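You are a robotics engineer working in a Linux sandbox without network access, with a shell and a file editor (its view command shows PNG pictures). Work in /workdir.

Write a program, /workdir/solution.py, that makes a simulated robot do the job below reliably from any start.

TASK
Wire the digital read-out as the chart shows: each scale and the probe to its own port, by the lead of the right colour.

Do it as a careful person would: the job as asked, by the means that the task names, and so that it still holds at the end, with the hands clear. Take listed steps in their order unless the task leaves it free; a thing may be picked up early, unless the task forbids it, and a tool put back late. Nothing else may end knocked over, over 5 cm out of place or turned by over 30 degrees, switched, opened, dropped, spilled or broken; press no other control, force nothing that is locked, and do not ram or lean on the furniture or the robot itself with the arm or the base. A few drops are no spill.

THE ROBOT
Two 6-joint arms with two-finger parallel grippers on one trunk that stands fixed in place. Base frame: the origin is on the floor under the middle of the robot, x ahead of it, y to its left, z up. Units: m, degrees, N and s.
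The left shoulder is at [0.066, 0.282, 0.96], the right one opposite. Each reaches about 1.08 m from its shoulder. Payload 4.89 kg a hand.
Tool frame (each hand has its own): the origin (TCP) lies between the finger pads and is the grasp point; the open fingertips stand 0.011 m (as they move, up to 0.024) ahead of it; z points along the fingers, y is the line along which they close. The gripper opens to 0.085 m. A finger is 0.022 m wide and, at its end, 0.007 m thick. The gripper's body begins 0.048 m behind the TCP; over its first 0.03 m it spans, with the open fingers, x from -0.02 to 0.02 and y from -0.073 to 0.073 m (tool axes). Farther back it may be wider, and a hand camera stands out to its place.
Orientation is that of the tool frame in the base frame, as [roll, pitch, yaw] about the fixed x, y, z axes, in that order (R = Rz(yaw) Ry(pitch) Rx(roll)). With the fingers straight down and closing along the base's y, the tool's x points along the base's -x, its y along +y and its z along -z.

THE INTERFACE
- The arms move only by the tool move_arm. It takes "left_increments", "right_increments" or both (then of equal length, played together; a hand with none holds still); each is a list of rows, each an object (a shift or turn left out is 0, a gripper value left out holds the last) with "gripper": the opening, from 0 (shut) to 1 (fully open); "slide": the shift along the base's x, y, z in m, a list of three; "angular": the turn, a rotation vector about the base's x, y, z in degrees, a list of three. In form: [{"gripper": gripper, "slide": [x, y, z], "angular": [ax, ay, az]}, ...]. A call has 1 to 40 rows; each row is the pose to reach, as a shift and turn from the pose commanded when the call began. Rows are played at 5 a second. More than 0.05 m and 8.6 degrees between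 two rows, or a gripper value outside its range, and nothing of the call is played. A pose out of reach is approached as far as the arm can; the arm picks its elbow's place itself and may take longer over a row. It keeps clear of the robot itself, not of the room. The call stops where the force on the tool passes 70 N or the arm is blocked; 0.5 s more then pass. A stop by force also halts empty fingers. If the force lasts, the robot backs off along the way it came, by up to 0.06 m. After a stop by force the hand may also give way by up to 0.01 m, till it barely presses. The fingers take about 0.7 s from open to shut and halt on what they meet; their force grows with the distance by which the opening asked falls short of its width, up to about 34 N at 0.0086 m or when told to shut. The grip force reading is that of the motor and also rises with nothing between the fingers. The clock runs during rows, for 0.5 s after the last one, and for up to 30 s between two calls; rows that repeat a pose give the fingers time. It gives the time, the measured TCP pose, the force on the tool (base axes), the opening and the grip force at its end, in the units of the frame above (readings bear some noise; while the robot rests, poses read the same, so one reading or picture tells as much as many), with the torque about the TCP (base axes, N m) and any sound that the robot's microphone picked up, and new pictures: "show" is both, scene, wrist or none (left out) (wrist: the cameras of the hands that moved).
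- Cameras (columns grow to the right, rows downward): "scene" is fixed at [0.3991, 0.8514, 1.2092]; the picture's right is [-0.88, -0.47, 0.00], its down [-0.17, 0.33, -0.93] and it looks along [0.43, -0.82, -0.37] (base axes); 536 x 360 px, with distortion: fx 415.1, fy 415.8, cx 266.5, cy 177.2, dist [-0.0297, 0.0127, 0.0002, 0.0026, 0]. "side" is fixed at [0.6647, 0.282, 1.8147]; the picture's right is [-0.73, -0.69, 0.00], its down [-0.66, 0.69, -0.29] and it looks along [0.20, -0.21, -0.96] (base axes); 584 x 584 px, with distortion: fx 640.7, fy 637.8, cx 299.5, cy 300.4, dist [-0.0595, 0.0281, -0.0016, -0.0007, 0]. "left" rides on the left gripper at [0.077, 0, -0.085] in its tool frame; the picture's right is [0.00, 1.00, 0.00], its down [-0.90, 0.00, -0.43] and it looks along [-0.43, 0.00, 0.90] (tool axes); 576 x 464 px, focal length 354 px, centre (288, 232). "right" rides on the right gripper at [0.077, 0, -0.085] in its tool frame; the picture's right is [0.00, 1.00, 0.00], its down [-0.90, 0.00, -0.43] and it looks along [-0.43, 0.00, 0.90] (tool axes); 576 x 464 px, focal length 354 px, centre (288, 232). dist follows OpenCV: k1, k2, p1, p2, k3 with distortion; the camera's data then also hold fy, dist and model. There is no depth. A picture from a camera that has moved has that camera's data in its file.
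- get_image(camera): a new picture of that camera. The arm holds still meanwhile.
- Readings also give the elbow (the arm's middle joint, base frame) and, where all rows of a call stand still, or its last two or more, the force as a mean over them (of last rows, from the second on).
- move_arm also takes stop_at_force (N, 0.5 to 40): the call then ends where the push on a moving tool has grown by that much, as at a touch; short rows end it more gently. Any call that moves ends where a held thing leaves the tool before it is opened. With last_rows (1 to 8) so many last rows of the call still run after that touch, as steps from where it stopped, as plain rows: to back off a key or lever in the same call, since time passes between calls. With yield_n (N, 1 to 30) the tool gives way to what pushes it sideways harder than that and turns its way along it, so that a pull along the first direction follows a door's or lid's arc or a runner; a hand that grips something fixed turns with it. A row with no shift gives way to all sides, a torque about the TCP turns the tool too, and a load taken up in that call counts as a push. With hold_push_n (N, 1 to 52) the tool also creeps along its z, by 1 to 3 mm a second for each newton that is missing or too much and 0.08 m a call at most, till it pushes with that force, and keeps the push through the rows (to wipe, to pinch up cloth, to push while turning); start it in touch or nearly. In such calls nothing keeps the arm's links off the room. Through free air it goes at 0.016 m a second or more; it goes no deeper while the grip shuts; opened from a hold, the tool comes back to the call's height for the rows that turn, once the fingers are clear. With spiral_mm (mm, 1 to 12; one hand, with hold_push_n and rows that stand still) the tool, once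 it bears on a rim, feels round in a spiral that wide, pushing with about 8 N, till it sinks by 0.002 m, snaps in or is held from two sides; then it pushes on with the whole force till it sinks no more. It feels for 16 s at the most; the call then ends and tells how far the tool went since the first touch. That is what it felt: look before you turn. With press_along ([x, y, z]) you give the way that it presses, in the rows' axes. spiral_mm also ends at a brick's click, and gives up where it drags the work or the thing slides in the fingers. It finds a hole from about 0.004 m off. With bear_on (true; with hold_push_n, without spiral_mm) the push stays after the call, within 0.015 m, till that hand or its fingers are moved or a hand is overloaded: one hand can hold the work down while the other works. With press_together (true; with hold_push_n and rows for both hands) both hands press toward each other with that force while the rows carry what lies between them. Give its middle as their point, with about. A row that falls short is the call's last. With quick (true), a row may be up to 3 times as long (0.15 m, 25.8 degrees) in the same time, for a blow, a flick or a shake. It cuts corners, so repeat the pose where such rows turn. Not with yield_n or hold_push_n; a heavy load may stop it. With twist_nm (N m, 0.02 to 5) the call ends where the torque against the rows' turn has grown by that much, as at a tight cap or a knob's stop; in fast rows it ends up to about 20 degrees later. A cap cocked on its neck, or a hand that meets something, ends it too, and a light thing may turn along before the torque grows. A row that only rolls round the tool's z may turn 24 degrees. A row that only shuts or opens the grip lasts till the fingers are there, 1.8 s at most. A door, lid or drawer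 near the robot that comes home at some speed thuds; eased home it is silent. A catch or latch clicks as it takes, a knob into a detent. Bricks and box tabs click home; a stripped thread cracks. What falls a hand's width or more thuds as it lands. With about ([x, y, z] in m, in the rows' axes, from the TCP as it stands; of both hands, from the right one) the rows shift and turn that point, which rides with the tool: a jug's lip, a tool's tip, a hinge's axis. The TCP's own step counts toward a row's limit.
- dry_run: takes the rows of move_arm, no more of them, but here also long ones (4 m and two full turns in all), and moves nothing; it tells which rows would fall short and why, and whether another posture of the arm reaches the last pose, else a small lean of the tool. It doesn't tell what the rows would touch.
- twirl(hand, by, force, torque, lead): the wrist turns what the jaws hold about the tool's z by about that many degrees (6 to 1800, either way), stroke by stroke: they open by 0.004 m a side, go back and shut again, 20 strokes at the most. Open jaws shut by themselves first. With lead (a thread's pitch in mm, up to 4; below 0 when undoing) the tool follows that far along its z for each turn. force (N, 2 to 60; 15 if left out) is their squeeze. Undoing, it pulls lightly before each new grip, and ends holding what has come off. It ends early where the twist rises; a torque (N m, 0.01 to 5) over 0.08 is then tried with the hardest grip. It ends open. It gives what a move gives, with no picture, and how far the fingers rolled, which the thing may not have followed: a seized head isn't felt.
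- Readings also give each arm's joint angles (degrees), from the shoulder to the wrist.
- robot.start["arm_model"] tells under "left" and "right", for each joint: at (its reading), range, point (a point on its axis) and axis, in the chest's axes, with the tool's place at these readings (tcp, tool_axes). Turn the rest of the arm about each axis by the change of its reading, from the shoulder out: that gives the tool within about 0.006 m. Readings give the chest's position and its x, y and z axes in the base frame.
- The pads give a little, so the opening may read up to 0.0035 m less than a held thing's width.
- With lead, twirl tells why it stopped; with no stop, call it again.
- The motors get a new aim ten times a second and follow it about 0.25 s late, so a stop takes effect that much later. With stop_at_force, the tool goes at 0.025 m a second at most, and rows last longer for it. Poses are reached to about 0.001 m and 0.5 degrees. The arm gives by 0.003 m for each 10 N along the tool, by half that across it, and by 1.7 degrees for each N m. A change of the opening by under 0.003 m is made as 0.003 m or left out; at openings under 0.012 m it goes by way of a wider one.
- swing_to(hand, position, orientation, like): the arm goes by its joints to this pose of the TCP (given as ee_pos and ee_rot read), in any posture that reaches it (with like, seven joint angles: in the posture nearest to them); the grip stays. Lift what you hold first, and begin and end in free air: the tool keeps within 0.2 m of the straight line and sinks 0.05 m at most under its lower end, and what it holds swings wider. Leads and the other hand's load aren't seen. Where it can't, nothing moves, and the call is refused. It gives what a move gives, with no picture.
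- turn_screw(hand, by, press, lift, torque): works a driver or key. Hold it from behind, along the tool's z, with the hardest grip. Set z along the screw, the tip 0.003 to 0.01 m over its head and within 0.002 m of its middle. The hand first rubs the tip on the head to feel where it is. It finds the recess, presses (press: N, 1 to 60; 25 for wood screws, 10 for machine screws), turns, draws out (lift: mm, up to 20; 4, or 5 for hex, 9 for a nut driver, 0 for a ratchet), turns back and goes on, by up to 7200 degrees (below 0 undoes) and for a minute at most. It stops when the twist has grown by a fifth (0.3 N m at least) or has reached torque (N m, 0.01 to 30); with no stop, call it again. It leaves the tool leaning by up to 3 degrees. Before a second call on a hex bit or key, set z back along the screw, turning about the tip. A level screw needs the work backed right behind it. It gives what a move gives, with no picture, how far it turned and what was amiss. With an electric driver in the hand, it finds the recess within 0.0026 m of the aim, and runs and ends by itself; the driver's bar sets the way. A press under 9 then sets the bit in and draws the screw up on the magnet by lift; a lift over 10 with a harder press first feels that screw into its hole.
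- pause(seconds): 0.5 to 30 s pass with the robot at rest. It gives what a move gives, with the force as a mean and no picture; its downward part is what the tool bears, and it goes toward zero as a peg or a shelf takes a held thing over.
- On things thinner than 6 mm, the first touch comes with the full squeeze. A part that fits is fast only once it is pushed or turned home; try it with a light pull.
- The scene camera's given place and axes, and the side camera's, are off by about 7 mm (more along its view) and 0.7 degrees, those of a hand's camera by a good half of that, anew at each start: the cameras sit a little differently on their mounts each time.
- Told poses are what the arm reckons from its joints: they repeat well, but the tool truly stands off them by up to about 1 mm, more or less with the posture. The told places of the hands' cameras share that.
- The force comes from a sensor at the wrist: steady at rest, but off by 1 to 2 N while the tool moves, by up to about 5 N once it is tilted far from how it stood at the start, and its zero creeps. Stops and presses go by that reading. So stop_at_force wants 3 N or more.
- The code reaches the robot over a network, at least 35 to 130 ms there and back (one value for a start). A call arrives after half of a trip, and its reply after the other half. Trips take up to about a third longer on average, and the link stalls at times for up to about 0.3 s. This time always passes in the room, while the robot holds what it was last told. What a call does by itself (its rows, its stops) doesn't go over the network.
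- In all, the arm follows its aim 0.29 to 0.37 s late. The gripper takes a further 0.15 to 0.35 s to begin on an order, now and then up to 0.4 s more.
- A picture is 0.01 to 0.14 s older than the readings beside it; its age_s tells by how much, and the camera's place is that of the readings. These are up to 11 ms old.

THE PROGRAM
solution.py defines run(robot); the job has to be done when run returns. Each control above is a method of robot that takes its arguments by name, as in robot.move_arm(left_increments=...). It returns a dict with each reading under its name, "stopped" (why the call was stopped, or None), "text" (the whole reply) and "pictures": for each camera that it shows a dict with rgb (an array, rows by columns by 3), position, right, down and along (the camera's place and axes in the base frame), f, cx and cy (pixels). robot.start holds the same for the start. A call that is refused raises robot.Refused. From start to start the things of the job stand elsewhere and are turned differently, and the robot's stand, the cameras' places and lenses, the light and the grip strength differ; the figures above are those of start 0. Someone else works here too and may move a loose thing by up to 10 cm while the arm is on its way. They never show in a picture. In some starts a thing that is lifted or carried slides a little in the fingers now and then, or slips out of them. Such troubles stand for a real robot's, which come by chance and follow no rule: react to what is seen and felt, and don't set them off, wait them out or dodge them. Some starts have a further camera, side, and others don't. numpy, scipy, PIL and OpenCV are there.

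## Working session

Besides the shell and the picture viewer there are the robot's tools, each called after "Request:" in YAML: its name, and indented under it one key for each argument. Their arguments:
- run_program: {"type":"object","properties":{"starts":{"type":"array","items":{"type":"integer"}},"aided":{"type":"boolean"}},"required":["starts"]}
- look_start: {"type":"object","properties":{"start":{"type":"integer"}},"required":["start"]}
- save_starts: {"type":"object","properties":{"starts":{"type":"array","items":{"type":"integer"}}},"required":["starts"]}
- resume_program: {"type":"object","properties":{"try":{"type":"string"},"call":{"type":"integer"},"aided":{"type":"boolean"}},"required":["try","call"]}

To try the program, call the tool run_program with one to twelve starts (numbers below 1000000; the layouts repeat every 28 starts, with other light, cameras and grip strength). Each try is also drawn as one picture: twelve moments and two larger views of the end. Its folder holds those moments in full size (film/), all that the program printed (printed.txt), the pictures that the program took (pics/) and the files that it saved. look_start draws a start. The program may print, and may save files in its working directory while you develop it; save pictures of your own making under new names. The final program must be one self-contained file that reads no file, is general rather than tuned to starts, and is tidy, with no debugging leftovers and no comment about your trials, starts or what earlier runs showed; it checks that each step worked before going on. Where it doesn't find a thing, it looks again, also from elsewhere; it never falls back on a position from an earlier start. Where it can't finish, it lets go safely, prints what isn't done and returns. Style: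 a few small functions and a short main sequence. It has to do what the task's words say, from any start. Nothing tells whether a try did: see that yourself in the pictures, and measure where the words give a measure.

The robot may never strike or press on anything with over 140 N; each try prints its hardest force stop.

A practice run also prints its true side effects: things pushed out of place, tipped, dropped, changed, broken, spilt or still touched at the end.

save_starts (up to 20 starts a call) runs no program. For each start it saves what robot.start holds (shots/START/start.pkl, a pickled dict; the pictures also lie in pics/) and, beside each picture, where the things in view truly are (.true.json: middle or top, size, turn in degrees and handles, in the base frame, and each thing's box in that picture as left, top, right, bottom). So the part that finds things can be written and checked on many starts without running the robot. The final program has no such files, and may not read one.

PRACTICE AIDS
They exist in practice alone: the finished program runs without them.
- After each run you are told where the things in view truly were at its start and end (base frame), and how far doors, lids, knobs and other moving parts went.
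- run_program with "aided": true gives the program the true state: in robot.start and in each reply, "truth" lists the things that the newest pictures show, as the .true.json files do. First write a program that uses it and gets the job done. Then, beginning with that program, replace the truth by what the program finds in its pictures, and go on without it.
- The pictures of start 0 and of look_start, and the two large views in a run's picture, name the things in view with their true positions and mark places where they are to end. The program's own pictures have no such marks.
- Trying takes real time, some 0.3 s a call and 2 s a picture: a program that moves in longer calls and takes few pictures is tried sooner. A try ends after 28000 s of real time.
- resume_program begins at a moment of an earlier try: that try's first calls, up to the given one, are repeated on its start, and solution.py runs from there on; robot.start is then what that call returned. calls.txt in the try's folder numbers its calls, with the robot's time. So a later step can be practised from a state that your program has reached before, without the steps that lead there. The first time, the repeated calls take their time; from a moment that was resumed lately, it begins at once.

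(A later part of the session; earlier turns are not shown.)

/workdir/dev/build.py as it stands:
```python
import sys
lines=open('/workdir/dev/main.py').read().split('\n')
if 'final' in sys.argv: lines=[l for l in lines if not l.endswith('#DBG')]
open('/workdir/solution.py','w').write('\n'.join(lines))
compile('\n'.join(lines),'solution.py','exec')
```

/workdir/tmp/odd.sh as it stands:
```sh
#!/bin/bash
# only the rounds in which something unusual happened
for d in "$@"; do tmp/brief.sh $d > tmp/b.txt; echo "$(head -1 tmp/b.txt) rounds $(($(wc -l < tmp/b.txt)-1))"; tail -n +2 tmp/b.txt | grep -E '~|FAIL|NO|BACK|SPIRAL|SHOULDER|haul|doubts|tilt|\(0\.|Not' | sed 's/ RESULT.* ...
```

View /workdir/runs/017_start26/film.png

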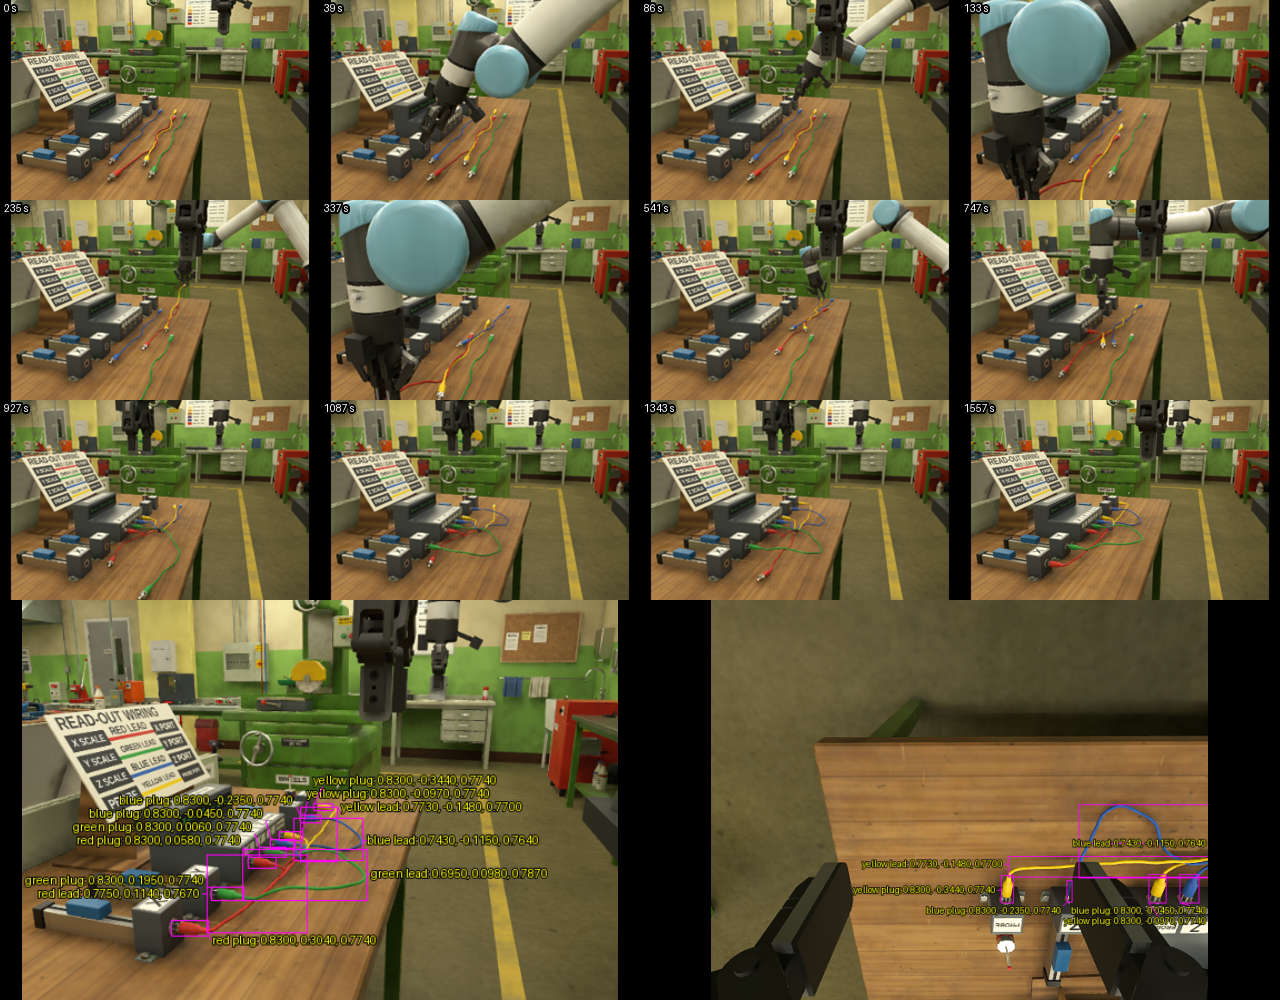

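```bash
cd /workdir; python dev/build.py; wc -l solution.py
```

```text
947 solution.py
```

Request:
run_program:
  starts: [54,28,29,30,32,33,35]

```text
start 54: the program ran to its end; ended at 1058 s after 476 calls; force stops 0; side effects: none; picture: runs/018_start54/film.png
truly, at the start (base frame, m): red lead middle [0.733, 0.045, 0.745]; red plug middle [0.766, 0.3, 0.748], turned -12.0 degrees; red plug middle [0.722, -0.211, 0.748], turned 178.0 degrees; green lead middle [0.676, -0.001, 0.743]; green plug middle [0.673, 0.258, 0.748], turned 1.0 degrees; green plug middle [0.68, -0.26, 0.748], turned 180.0 degrees; blue lead middle [0.808, -0.036, 0.743]; blue plug middle [0.806, 0.223, 0.748], turned -180.0 degrees; blue plug middle [0.811, -0.295, 0.748], turned 1.0 degrees; yellow lead middle [0.724, -0.054, 0.747]; yellow plug middle [0.71, 0.204, 0.748], turned -171.0 degrees; yellow plug middle [0.736, -0.311, 0.748], turned 4.0 degrees
truly, at the end (base frame, m): red lead middle [0.7, 0.182, 0.755]; red plug middle [0.83, 0.305, 0.774], turned -79.0 degrees; red plug middle [0.83, 0.058, 0.774], turned 117.0 degrees; green lead middle [0.693, 0.102, 0.756]; green plug middle [0.83, 0.195, 0.774], turned -89.0 degrees; green plug middle [0.83, 0.006, 0.774], turned 126.0 degrees; blue lead middle [0.694, -0.152, 0.756]; blue plug middle [0.83, -0.046, 0.774], turned -89.0 degrees; blue plug middle [0.83, -0.235, 0.774], turned -91.0 degrees; yellow lead middle [0.715, -0.189, 0.765]; yellow plug middle [0.83, -0.098, 0.774], turned -104.0 degrees; yellow plug middle [0.83, -0.345, 0.774], turned 89.0 degrees
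RESULT t 1051.7

start 28: the program ran to its end; ended at 953 s after 429 calls; force stops 0; side effects: none; picture: runs/018_start28/film.png
truly, at the start (base frame, m): red lead middle [0.807, 0.221, 0.744]; red plug middle [0.864, 0.468, 0.748], turned -5.0 degrees; red plug middle [0.655, 0.027, 0.748], turned 127.0 degrees; green lead middle [0.702, -0.028, 0.743]; green plug middle [0.68, 0.23, 0.748], turned 8.0 degrees; green plug middle [0.724, -0.286, 0.748], turned -176.0 degrees; blue lead middle [0.863, 0.135, 0.744]; blue plug middle [0.812, 0.383, 0.748], turned 21.0 degrees; blue plug middle [0.863, -0.123, 0.748], turned -178.0 degrees; yellow lead middle [0.799, 0.049, 0.743]; yellow plug middle [0.757, 0.305, 0.748], turned -171.0 degrees; yellow plug middle [0.842, -0.207, 0.748], turned 10.0 degrees
truly, at the end (base frame, m): red lead middle [0.75, 0.28, 0.759]; red plug middle [0.88, 0.405, 0.774], turned 90.0 degrees; red plug middle [0.88, 0.158, 0.774], turned -85.0 degrees; green lead middle [0.744, 0.202, 0.756]; green plug middle [0.88, 0.295, 0.774], turned -87.0 degrees; green plug middle [0.88, 0.106, 0.774], turned 110.0 degrees; blue lead middle [0.744, -0.042, 0.761]; blue plug middle [0.88, 0.054, 0.774], turned 93.0 degrees; blue plug middle [0.88, -0.135, 0.774], turned 90.0 degrees; yellow lead middle [0.75, -0.119, 0.755]; yellow plug middle [0.88, 0.002, 0.773], turned -70.0 degrees; yellow plug middle [0.88, -0.245, 0.774], turned -94.0 degrees
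RESULT t 946.1

start 29: the program ran to its end; ended at 1260 s after 589 calls; force stops 0; side effects: none; picture: runs/018_start29/film.png
truly, at the start (base frame, m): red lead middle [0.775, 0.029, 0.743]; red plug middle [0.804, 0.287, 0.748], turned 173.0 degrees; red plug middle [0.746, -0.228, 0.748], turned -6.0 degrees; green lead middle [0.678, -0.074, 0.748]; green plug middle [0.687, 0.184, 0.748], turned -178.0 degrees; green plug middle [0.661, -0.333, 0.748], turned -3.0 degrees; blue lead middle [0.796, -0.103, 0.743]; blue plug middle [0.779, 0.156, 0.748], turned -166.0 degrees; blue plug middle [0.813, -0.361, 0.748], turned 4.0 degrees; yellow lead middle [0.666, -0.061, 0.743]; yellow plug middle [0.616, 0.185, 0.748], turned -4.0 degrees; yellow plug middle [0.747, -0.303, 0.748], turned 12.0 degrees
truly, at the end (base frame, m): red lead middle [0.7, 0.181, 0.755]; red plug middle [0.83, 0.305, 0.774], turned -86.0 degrees; red plug middle [0.83, 0.058, 0.774], turned 97.0 degrees; green lead middle [0.694, 0.102, 0.756]; green plug middle [0.83, 0.195, 0.774], turned -85.0 degrees; green plug middle [0.83, 0.006, 0.774], turned 97.0 degrees; blue lead middle [0.698, -0.162, 0.755]; blue plug middle [0.83, -0.046, 0.774], turned 84.0 degrees; blue plug middle [0.83, -0.235, 0.774], turned -96.0 degrees; yellow lead middle [0.701, -0.214, 0.756]; yellow plug middle [0.83, -0.098, 0.774], turned 86.0 degrees; yellow plug middle [0.83, -0.345, 0.774], turned 92.0 degrees
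RESULT t 1253.8

start 30: the program ran to its end; ended at 875 s after 419 calls; force stops 0; side effects: none; picture: runs/018_start30/film.png
truly, at the start (base frame, m): red lead middle [0.753, 0.034, 0.744]; red plug middle [0.773, 0.292, 0.748], turned 177.0 degrees; red plug middle [0.73, -0.224, 0.748], turned -3.0 degrees; green lead middle [0.637, 0.041, 0.743]; green plug middle [0.635, 0.3, 0.748], turned 1.0 degrees; green plug middle [0.639, -0.218, 0.748], turned 180.0 degrees; blue lead middle [0.797, -0.038, 0.743]; blue plug middle [0.787, 0.22, 0.748], turned 2.0 degrees; blue plug middle [0.818, -0.296, 0.748], turned 3.0 degrees; yellow lead middle [0.757, -0.133, 0.743]; yellow plug middle [0.727, 0.124, 0.748], turned 179.0 degrees; yellow plug middle [0.795, -0.388, 0.748], turned 7.0 degrees
truly, at the end (base frame, m): red lead middle [0.7, 0.181, 0.755]; red plug middle [0.83, 0.305, 0.774], turned -85.0 degrees; red plug middle [0.83, 0.058, 0.774], turned 93.0 degrees; green lead middle [0.693, 0.102, 0.755]; green plug middle [0.83, 0.195, 0.774], turned -89.0 degrees; green plug middle [0.83, 0.006, 0.774], turned 144.0 degrees; blue lead middle [0.693, -0.145, 0.755]; blue plug middle [0.83, -0.046, 0.774], turned -84.0 degrees; blue plug middle [0.83, -0.235, 0.774], turned -92.0 degrees; yellow lead middle [0.7, -0.218, 0.756]; yellow plug middle [0.83, -0.098, 0.774], turned 87.0 degrees; yellow plug middle [0.83, -0.345, 0.774], turned -93.0 degrees
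RESULT t 869.2

start 32: the program ran to its end; ended at 845 s after 395 calls; force stops 0; side effects: none; picture: runs/018_start32/film.png
truly, at the start (base frame, m): red lead middle [0.79, -0.075, 0.743]; red plug middle [0.764, 0.182, 0.748], turned -174.0 degrees; red plug middle [0.817, -0.333, 0.748], turned 6.0 degrees; green lead middle [0.699, -0.032, 0.743]; green plug middle [0.685, 0.227, 0.748], turned 3.0 degrees; green plug middle [0.713, -0.291, 0.748], turned -178.0 degrees; blue lead middle [0.843, -0.141, 0.743]; blue plug middle [0.831, 0.118, 0.748], turned -177.0 degrees; blue plug middle [0.855, -0.4, 0.748], turned 3.0 degrees; yellow lead middle [0.776, -0.167, 0.743]; yellow plug middle [0.758, 0.092, 0.748], turned -176.0 degrees; yellow plug middle [0.793, -0.425, 0.748], turned 4.0 degrees
truly, at the end (base frame, m): red lead middle [0.75, 0.081, 0.755]; red plug middle [0.88, 0.205, 0.774], turned -88.0 degrees; red plug middle [0.88, -0.042, 0.774], turned 112.0 degrees; green lead middle [0.743, 0.002, 0.755]; green plug middle [0.88, 0.095, 0.774], turned -82.0 degrees; green plug middle [0.88, -0.094, 0.774], turned 147.0 degrees; blue lead middle [0.743, -0.236, 0.755]; blue plug middle [0.88, -0.146, 0.774], turned -89.0 degrees; blue plug middle [0.88, -0.335, 0.774], turned -92.0 degrees; yellow lead middle [0.75, -0.321, 0.756]; yellow plug middle [0.88, -0.198, 0.774], turned 22.0 degrees; yellow plug middle [0.88, -0.445, 0.774], turned -107.0 degrees
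RESULT t 838.6

start 33: the program ran to its end; ended at 1564 s after 750 calls; force stops 0; side effects: none; picture: runs/018_start33/film.png
truly, at the start (base frame, m): red lead middle [0.749, 0.056, 0.744]; red plug middle [0.749, 0.314, 0.748], turned -172.0 degrees; red plug middle [0.721, -0.201, 0.748], turned -5.0 degrees; green lead middle [0.631, -0.056, 0.743]; green plug middle [0.643, 0.202, 0.748], turned -2.0 degrees; green plug middle [0.619, -0.315, 0.748], turned 176.0 degrees; blue lead middle [0.783, -0.036, 0.743]; blue plug middle [0.798, 0.222, 0.748], turned 177.0 degrees; blue plug middle [0.769, -0.295, 0.748], turned -2.0 degrees; yellow lead middle [0.765, -0.178, 0.744]; yellow plug middle [0.713, 0.074, 0.748], turned -176.0 degrees; yellow plug middle [0.824, -0.429, 0.748], turned 6.0 degrees
truly, at the end (base frame, m): red lead middle [0.7, 0.181, 0.755]; red plug middle [0.83, 0.305, 0.774], turned -78.0 degrees; red plug middle [0.83, 0.058, 0.774], turned 91.0 degrees; green lead middle [0.693, 0.102, 0.755]; green plug middle [0.83, 0.195, 0.774], turned -81.0 degrees; green plug middle [0.83, 0.006, 0.774], turned 111.0 degrees; blue lead middle [0.698, -0.162, 0.763]; blue plug middle [0.83, -0.046, 0.774], turned 90.0 degrees; blue plug middle [0.83, -0.235, 0.774], turned 89.0 degrees; yellow lead middle [0.7, -0.213, 0.76]; yellow plug middle [0.83, -0.098, 0.774], turned -15.0 degrees; yellow plug middle [0.83, -0.345, 0.774], turned -92.0 degrees
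RESULT t 1557.6

start 35: the program ran to its end; ended at 878 s after 402 calls; force stops 0; side effects: none; picture: runs/018_start35/film.png
truly, at the start (base frame, m): red lead middle [0.761, 0.097, 0.743]; red plug middle [0.755, 0.356, 0.748], turned -179.0 degrees; red plug middle [0.766, -0.162, 0.748], turned 1.0 degrees; green lead middle [0.676, -0.006, 0.745]; green plug middle [0.705, 0.247, 0.748], turned -171.0 degrees; green plug middle [0.632, -0.26, 0.748], turned -4.0 degrees; blue lead middle [0.799, -0.044, 0.743]; blue plug middle [0.8, 0.215, 0.748], turned 180.0 degrees; blue plug middle [0.798, -0.303, 0.748], turned 0.0 degrees; yellow lead middle [0.681, -0.008, 0.743]; yellow plug middle [0.646, 0.248, 0.748], turned -173.0 degrees; yellow plug middle [0.717, -0.264, 0.748], turned 8.0 degrees
truly, at the end (base frame, m): red lead middle [0.7, 0.181, 0.755]; red plug middle [0.83, 0.305, 0.774], turned -83.0 degrees; red plug middle [0.83, 0.058, 0.774], turned 108.0 degrees; green lead middle [0.693, 0.102, 0.755]; green plug middle [0.83, 0.195, 0.774], turned -86.0 degrees; green plug middle [0.83, 0.006, 0.774], turned 100.0 degrees; blue lead middle [0.694, -0.137, 0.755]; blue plug middle [0.83, -0.046, 0.774], turned -24.0 degrees; blue plug middle [0.83, -0.235, 0.774], turned -92.0 degrees; yellow lead middle [0.7, -0.219, 0.756]; yellow plug middle [0.83, -0.098, 0.774], turned 27.0 degrees; yellow plug middle [0.83, -0.345, 0.774], turned -95.0 degrees
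RESULT t 872.0
```

```bash
cd /workdir; tmp/brief.sh 018_start54 018_start29 018_start33 | cut -c1-170; tmp/odd.sh 018_start28 018_start30 018_start32 018_start35
```

```text
== 018_start54
l r(-79,310,78)>out #69 TUG 0 roll 0 [-25. 224.] 0.0 w15.2
l g(-170,269,90)>out #86 TUG 0 roll 0 [ -6. 266.] 0.0
r b(-33,-265,-88)>out #103 TUG 0 roll 0 [ -71. -269.] 0.0
r y(-106,-54,-91)>out #120 TUG 0 roll 0 [ -46. -444.] 0.0 ~125
l green>hold #135
r y(-105,-55,-91)>out #141 TUG 0 roll 0 [ -47. -443.] 0.0
r yellow>hold #160
l r(-108,166,85)>out #166 TUG 0 roll 0 [ 4. 367.] 0.0
r b(-59,-41,82)>in #185 TUG 3 roll 10 [-34. -50.] 0.0
l r(-143,40,-95)>2 #202 TUG 37 roll 0 [51. 38.] 0.0 w3.6
l r(-87,75,-90)>2 #219 h-0.9 h-1.0 p6.6 p-0.1 s0.6
r y(-119,-3,79)>5 #244 h-0.4 h-1.3 p4.9 p-0.2 s-0.2
l g(-168,38,-89)>3 #269 h-0.4 h-1.0 p7.1 p0.7 s0.4
r b(-93,-91,79)>4 #294 TUG 11 roll 20 [-10. 58.] 0.0
r b(-101,-30,80)>4 #311 TUG 8 roll 0 [-14. -60.] 0.0
r b(-117,-89,73)>4 #328 h-0.5 h-0.5 p4.8 p-0.7 s0.2
l g(-181,429,87)>1 #353 h-0.7 h-0.8 p5.4 p-0.8 s-0.3
r b(-119,-438,-79)>6 #378 h-0.4 h-0.8 p5.2 p-0.4 s-0.3
l r(-116,483,78)>0 #403 h-0.2 h-0.9 p5.8 p0.1 s0.3
r y(-191,-331,-61)>7 #428 h-0.8 h-0.3 p3.7 p-0.4 s-0.2 s-0.1 s-0.4 s0.6 s0.5 s0. s-0. s-0.4 s-0.2 RESULT t 1051.7 All four leads are connected as the chart show
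== 018_start29
r y(-98,-274,-79)>out #69 TUG 0 roll 0 [ -6. -260.] 0.0
l g(-143,195,90)>out #86 TUG 0 roll 0 [ 3. 339.] 0.0
r b(-31,-332,-86)>out #103 TUG 40 roll 0 [ -74. -202.] 0.0 w3.6
l r(-39,296,81)>out #120 TUG 7 roll 20 [-53. 213.] 0.0
l red>hold #137
r y(-113,-412,-89)>out #143 TUG 0 roll 0 [ -39. -122.] 0.0
r yellow>hold #162 w15.2
l g(-129,404,89)>out #168 TUG 0 roll 0 [-11. 129.] 0.0
l r(-82,17,-87)>2 #187 h-1.4 h-2.4 p5.1 p-0.3 s-0.
r y(-152,-40,100)>5 #212 h-0.5 h-0.5 p5.8 p0.2 s-0.5
l g(-163,37,-95)>3 #237 h-1.5 h-2.3 p3.9 p-0.2 s-0.6
r b(-103,-75,69)>4 #262 h-1.2 h-1.4 p6.1 p-0.5 s-0.3
l g(-147,431,81)>1 #287 h-1.7 h-1.6 p4.1 p-0.7 s-0.4
r b(-118,-438,-71)>6 #312 TUG 8 roll 0 [25. 71.] 0.0
r b(-93,-369,-56)>6 #331 TUG 8 roll 0 [ 1. 87.] 0.0 w15.2
r b(-93,-285,-37)>6 #348 TUG 9 roll -10 [ 0. 51.] 0.0
l r(-94,489,77)>0 #365 h-0.5 h-1.1 p6.7 p0.6 s0.
r y(-140,-235,-37)>7 #390 TUG 7 roll 20 [ 46. -59.] 0.0 ~398 ~399 (7 seen) (7 seen) (7 seen)
r y(-92,-299,-35)>7 #416 tilt-9 TUG 8 roll 0 [ 1. -33.] 0.0 ~426 ~427
r y(-114,-354,-50)>7 #436 TUG 0 roll 0 [ 9. 65.] 0.0 w3.6
r b(-129,-310,-39)>6 #453 TUG 0 roll 0 [-72. 31.] 0.0 ~456 PICK FAILED #457
r b(-128,-310,-40)>6 #466 TUG 0 roll 0 [-83. 30.] 0.0 ~469 PICK FAILED #470
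r b(-129,-310,-40)>6 #479 TUG 11 roll 20 [36. 28.] 0.0
r y(-152,-330,-54)>7 #496 TUG 9 roll -10 [ 47. -12.] 0.0
r y(-105,-342,-46)>7 #515 h-0.9 h-1.8 p5.6 p0.3 s-1.
r b(-85,-361,-28)>6 #540 h-1.3 h-2.4 p7.0 p0.9! s-0.2 s-0.1 s-0.4 s-0.2 s-0.6 s-0.1 s-0.2 s-0.1 s-1.1 RESULT t 1253.8 All four leads are connected as the chart show
== 018_start33
r y(-20,-399,-83)>out #69 TUG 0 roll 0 [ -84. -135.] 0.0 w15.1
l r(-94,324,97)>out #86 TUG 0 roll 0 [-10. 210.] 0.0
l g(-201,214,86)>out #103 TUG 0 roll 0 [ 24. 320.] 0.0
r b(-74,-265,-92)>out #120 TUG 7 roll 20 [ -30. -269.] 0.0
l green>hold #137 ~140
r y(-101,-414,-93)>out #143 TUG 7 roll 20 [-51. -95.] 0.0 (7 seen)
r yellow>hold #166 w15.1
l r(-101,444,89)>out #172 TUG 0 roll 0 [-4. 90.] 0.0
r b(-73,-143,80)>in #191 TUG 0 roll 0 [-104. 101.] 0.0 w15.1 ~197 ~199
l r(-136,39,-94)>2 #209 h-0.8 h-3.2 p8.5 p2.4 p0.4 s-0.5
r y(-123,-21,89)>5 #235 h-0.7 h-1.9 p7.1 p1.2 s-0.2
l g(-206,38,-94)>3 #260 h-0.3 h0.1 p5.8 p-0.0 s-0.7
r b(-101,-135,86)>4 #285 h-0.5 ~294 BACK
r b(-101,-134,85)>4 #306 h-0.8 ~315 BACK
r b(-101,-133,84)>4 #327 h-1.1 ~336 BACK ~338
l g(-186,431,87)>1 #348 h-0.1 h-1.6 p6.4 p0.3 s-0.7
r b(-131,-609,-90)>6 NOT THERE #373
r b(-130,-609,-90)>6 NOT THERE #380 TUG 0 roll 0 [ 39. 135.] 0.0 w3.6 PICK FAILED #385
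r b(-133,-608,-87)>6 NOT THERE #394 TUG 3 roll 10 [ 41. 134.] 0.0 w3.6 PICK FAILED #399
l r(-113,485,77)>0 #408 h-0.6 ~416 BACK
l r(-116,487,78)>0 #425 h-0.6 h-0.5 p5.0 p-1.0 s-0.7
r y(-154,-487,-87)>7 #450 h-1.0 h-0.8 p0.3 p-0.1 s-0.2
r b(-103,-135,84)>4 #475 TUG 9 roll -10 [ 10. 105.] 0.0 ~483 ~485
r b(-99,-136,84)>4 #495 h-0.4 ~504 BACK ~506
r b(-98,-136,84)>4 #516 w15.1 h-1.4 ~525 BACK ~527
r b(-133,-607,-86)>6 NOT THERE #537 TUG 9 roll -10 [ 41. 133.] 0.0 w3.1 PICK FAILED #542
r b(-136,-606,-88)>6 NOT THERE #551 TUG 11 roll 20 [ 44. 132.] 0.0 w0.0 PICK FAILED #556
r b(-133,-607,-86)>6 NOT THERE #565 TUG 11 roll -20 [ 41. 133.] 0.0 w3.1 PICK FAILED #570
r b(-97,-134,83)>4 #579 h-0.7 ~588 BACK ~590
r b(-96,-134,82)>4 #600 TUG 42 roll 0 [ 3. 104.] 0.0 w3.6 ~608 ~610
r b(-94,-135,83)>4 #620 h-1.2 ~629 BACK ~631
r b(-133,-607,-87)>6 NOT THERE #641 TUG 33 roll 0 [ 42. 133.] 0.0 w3.1
r b(-62,-493,-39)>6 #658 TUG 43 roll 0 [-30. 92.] 0.0 ~663 w3.6
r b(-90,-408,-17)>6 #677 h-0.5 h-0.8 p5.5 p-0.3 s-0.2
r b(-60,-109,31)>4 #702 h0.2 h-0.1 p6.1 p0.6 s-0.1 s-0.8 s-0.7 s-0.4 s-0.6 s-0.5 s-0.3 s-0.2 s-0.4 RESULT t 1557.6 All four leads are connected as the chart show
== 018_start28 rounds 17
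== 018_start30 rounds 16
r y(-183,-397,-77)>7 #354 h-0.5 ~362 BACK
== 018_start32 rounds 14
r r(-94,39,-88)>2 #137 TUG 0 roll 0 [ 2. 40.] 0.0 ~140
l r(-125,487,80)>0 #321 ~326 h-0.4 h-1.0 p5.8 p-0.7 s-0.3
== 018_start35 rounds 15
```

```bash
cd /workdir; grep -n -E "survey|job|~" runs/018_start33/trace.txt | sed -n 1,40p | cut -c1-220; python tmp/show.py 018_start33 3 0.9 survey n=115-206
```

```text
3:survey #65 #66  r(-121,-172,-95) r(-92,324,97) g(-224,-286,-93) g(-201,214,87) b(-46,233,85) b(-75,-265,-92) y(-129,85,94) y(-20,-399,-83)
4:job right y(-20,-399,-83) -> out
8:survey #82 #83  r(-94,324,97) r(-121,-173,-101) g(-225,-286,-93) g(-201,214,87) b(-46,233,86) b(-74,-265,-92) y(-104,-540,-87) y(-119,-43,93)
9:job left r(-94,324,97) -> out
13:survey #99 #100  r(-104,535,95) r(-124,40,-113) g(-224,-285,-93) g(-201,214,86) b(-46,233,86) b(-74,-265,-93) y(-101,-415,-93) y(-128,81,110)
14:job left g(-201,214,86) -> out
18:survey #116 #117  r(-104,535,94) r(-124,40,-114) g(-206,38,-94) g(-177,536,85) b(-45,233,85) b(-74,-265,-92) y(-101,-415,-93) y(-128,81,115)
19:job right b(-74,-265,-92) -> out
23:survey #133 #134  r(-104,535,94) r(-125,39,-114) g(-206,38,-94) g(-177,536,85) b(-60,-39,85) b(-99,-537,-95) y(-101,-414,-93) y(-127,81,108)
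24:job left green -> hold
26:   ~ 140 left [0.666 0.516 0.763 1.473 0.    0.   ] [ 0.666  0.516  0.764  1.473 -0.002  0.   ] [-0.5, 0.2, 0.9] stopped in row 12 (left hand): the force on the tool changed by as much as was asked; the 
28:job right y(-101,-414,-93) -> out
32:survey #158 #159  r(-101,443,88) r(-135,-54,-102) g(-206,38,-94) g(-177,536,84) b(-70,-142,80) b(-133,-605,-83) y(-155,-517,-102)
33:survey #162 #163  r(-101,444,89) r(-135,-54,-100) g(-206,38,-94) g(-177,536,84) b(-70,-142,80) b(-133,-605,-83) y(-155,-517,-102) y(-124,-22,90)
34:job right yellow -> hold
37:job left r(-101,444,89) -> out
41:survey #187 #188  r(-136,39,-94) r(-105,535,86) g(-206,38,-94) g(-177,536,84) b(-73,-143,80) b(-133,-607,-81) y(-122,-21,89) y(-156,-516,-103)
42:job right b(-73,-143,80) -> in
46:   ~ 197 right [ 0.667 -0.062  0.848  1.39   0.     0.   ] [ 0.749 -0.145  0.848  1.389 -0.007  0.   ] [-0.1, -5.9, -1.8] stopped in row 3 (right hand): the force on the tool changed by as much as was asked; the 
47:   ~ 199 right [ 0.667 -0.062  0.768  1.39   0.     0.   ] [ 0.742 -0.141  0.838  1.389 -0.01  -0.003] [-0.2, -7.3, -2.1] stopped in row 5 (right hand): the force on the tool changed by as much as was asked; the 
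48:survey #205 #206  r(-136,39,-94) r(-105,535,86) g(-206,38,-93) g(-177,536,84) b(-100,-135,86) b(-134,-605,-89) y(-156,-517,-102) y(-123,-22,89)
49:job left r(-136,39,-94) -> 2
59:survey #231 #232 2 r(-112,485,77) g(-206,38,-94) g(-177,536,84) b(-100,-136,86) b(-134,-605,-89) y(-123,-21,89) y(-156,-517,-102)
60:job right y(-123,-21,89) -> 5
69:survey #256 #257 25 r(-113,485,77) g(-206,38,-94) g(-177,536,84) b(-101,-136,86) b(-134,-605,-89) y(-153,-489,-88)
70:job left g(-206,38,-94) -> 3
79:survey #281 #282 235 r(-112,485,77) g(-186,430,88) b(-101,-135,86) b(-134,-605,-89) y(-154,-489,-88)
80:job right b(-101,-135,86) -> 4
85:   ~ 294 right [ 0.792 -0.046  0.848  0.001  0.262  0.   ] [ 0.748 -0.151  0.847  1.316  0.253  0.   ] [0.1, -5.4, -1.5] stopped in row 3 (right hand): the force on the tool changed by as much as was asked; the 
87:survey #302 #303 235 r(-112,485,77) g(-186,431,87) b(-101,-134,85) b(-132,-608,-88) y(-153,-488,-87)
88:job right b(-101,-134,85) -> 4
93:   ~ 315 right [ 0.792 -0.046  0.848  0.001  0.262  0.   ] [ 0.749 -0.15   0.846  1.314  0.251  0.   ] [0.2, -6.5, -1.5] stopped in row 3 (right hand): the force on the tool changed by as much as was asked; the 
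95:survey #323 #324 235 r(-112,485,77) g(-186,430,87) b(-101,-133,84) b(-131,-610,-90) y(-154,-487,-87)
96:job right b(-101,-133,84) -> 4
101:   ~ 336 right [ 0.792 -0.046  0.848  0.001  0.262  0.   ] [ 0.751 -0.147  0.846  1.218  0.248 -0.002] [-0.2, -10.2, -2.3] stopped in row 4 (right hand): the force on the tool changed by as much as was asked; the 
103:   ~ 338 right [ 0.741 -0.158  0.848  1.479  0.262  0.   ] [ 0.741 -0.154  0.85   1.482  0.269  0.007] [0.4, -2.1, -1.0] None
104:survey #344 #345 235 r(-112,485,77) g(-186,431,87) b(-101,-133,84) b(-130,-611,-89) y(-154,-487,-86)
105:job left g(-186,431,87) -> 1
114:survey #369 #370 1235 r(-113,485,77) b(-101,-133,83) b(-131,-609,-90) y(-154,-487,-87)
115:job right b(-131,-609,-90) -> 6
12
```

View /workdir/tmp/a.png

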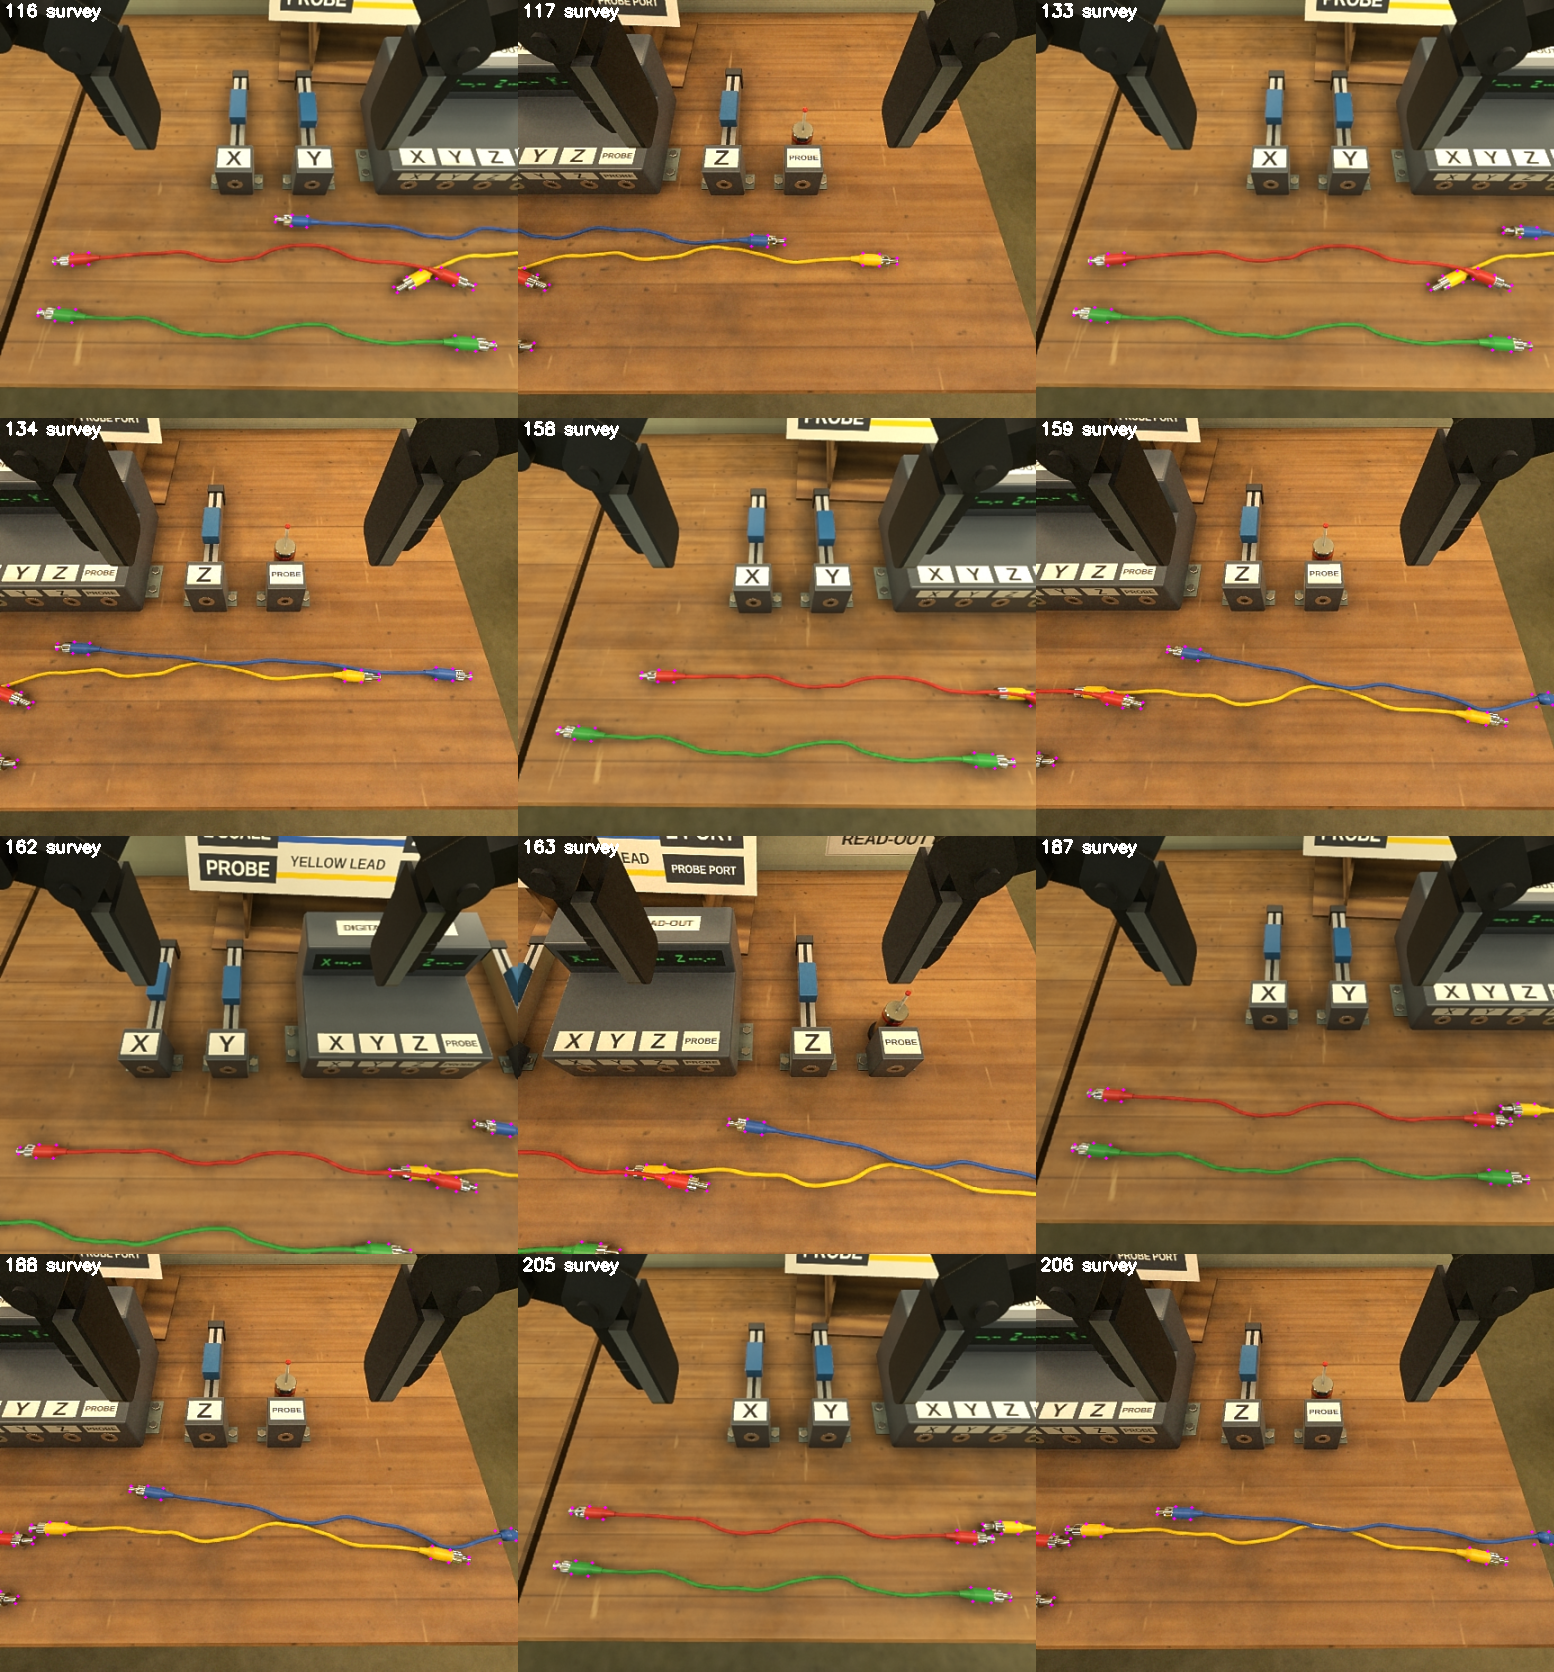

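```bash
cd /workdir; python tmp/show.py 018_start33 3 0.9 143 150 151 373 385 641 650 658 2>&1 | tail -3; sed -n 27,31p runs/018_start33/trace.txt
```

```text
6
   gripped 16.0 off [ 0.2 -0.   0.9] [-0.2, 0.4, 1.2] 39.0
job right y(-101,-414,-93) -> out
   close #143
   tug at 7 mm, roll 20, by [-51. -95.] 0.0
   gripped 16.5 off [0.4 0.3 0.2] [0.3, 0.4, -0.2] 38.6
```

View /workdir/tmp/a.png

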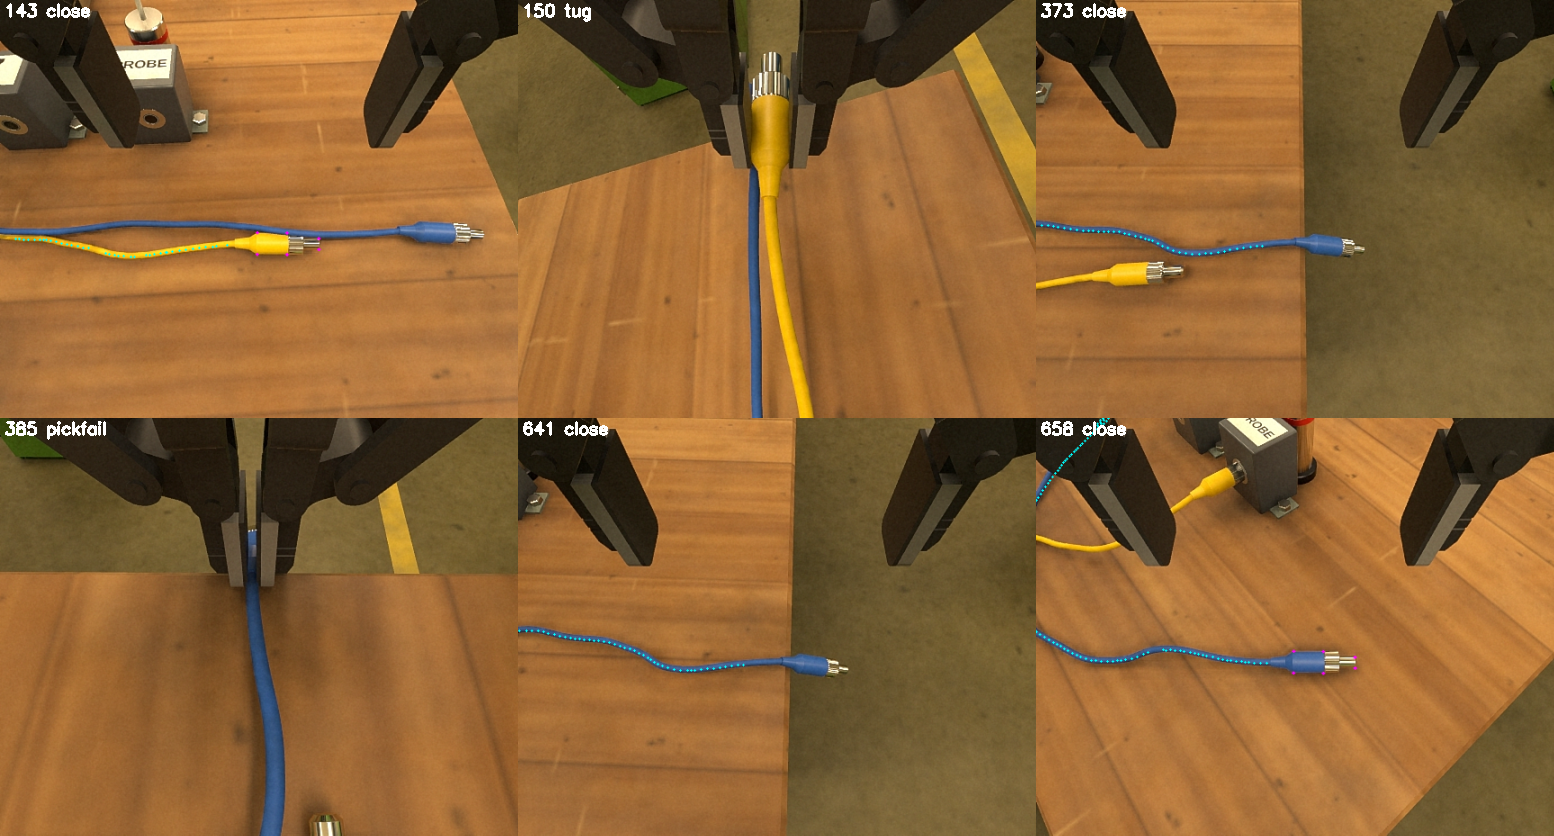

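```bash
cd /workdir; python tmp/show.py 018_start29 4 0.68 close tug n=305-545 2>&1 | tail -3
```

```text
21
```

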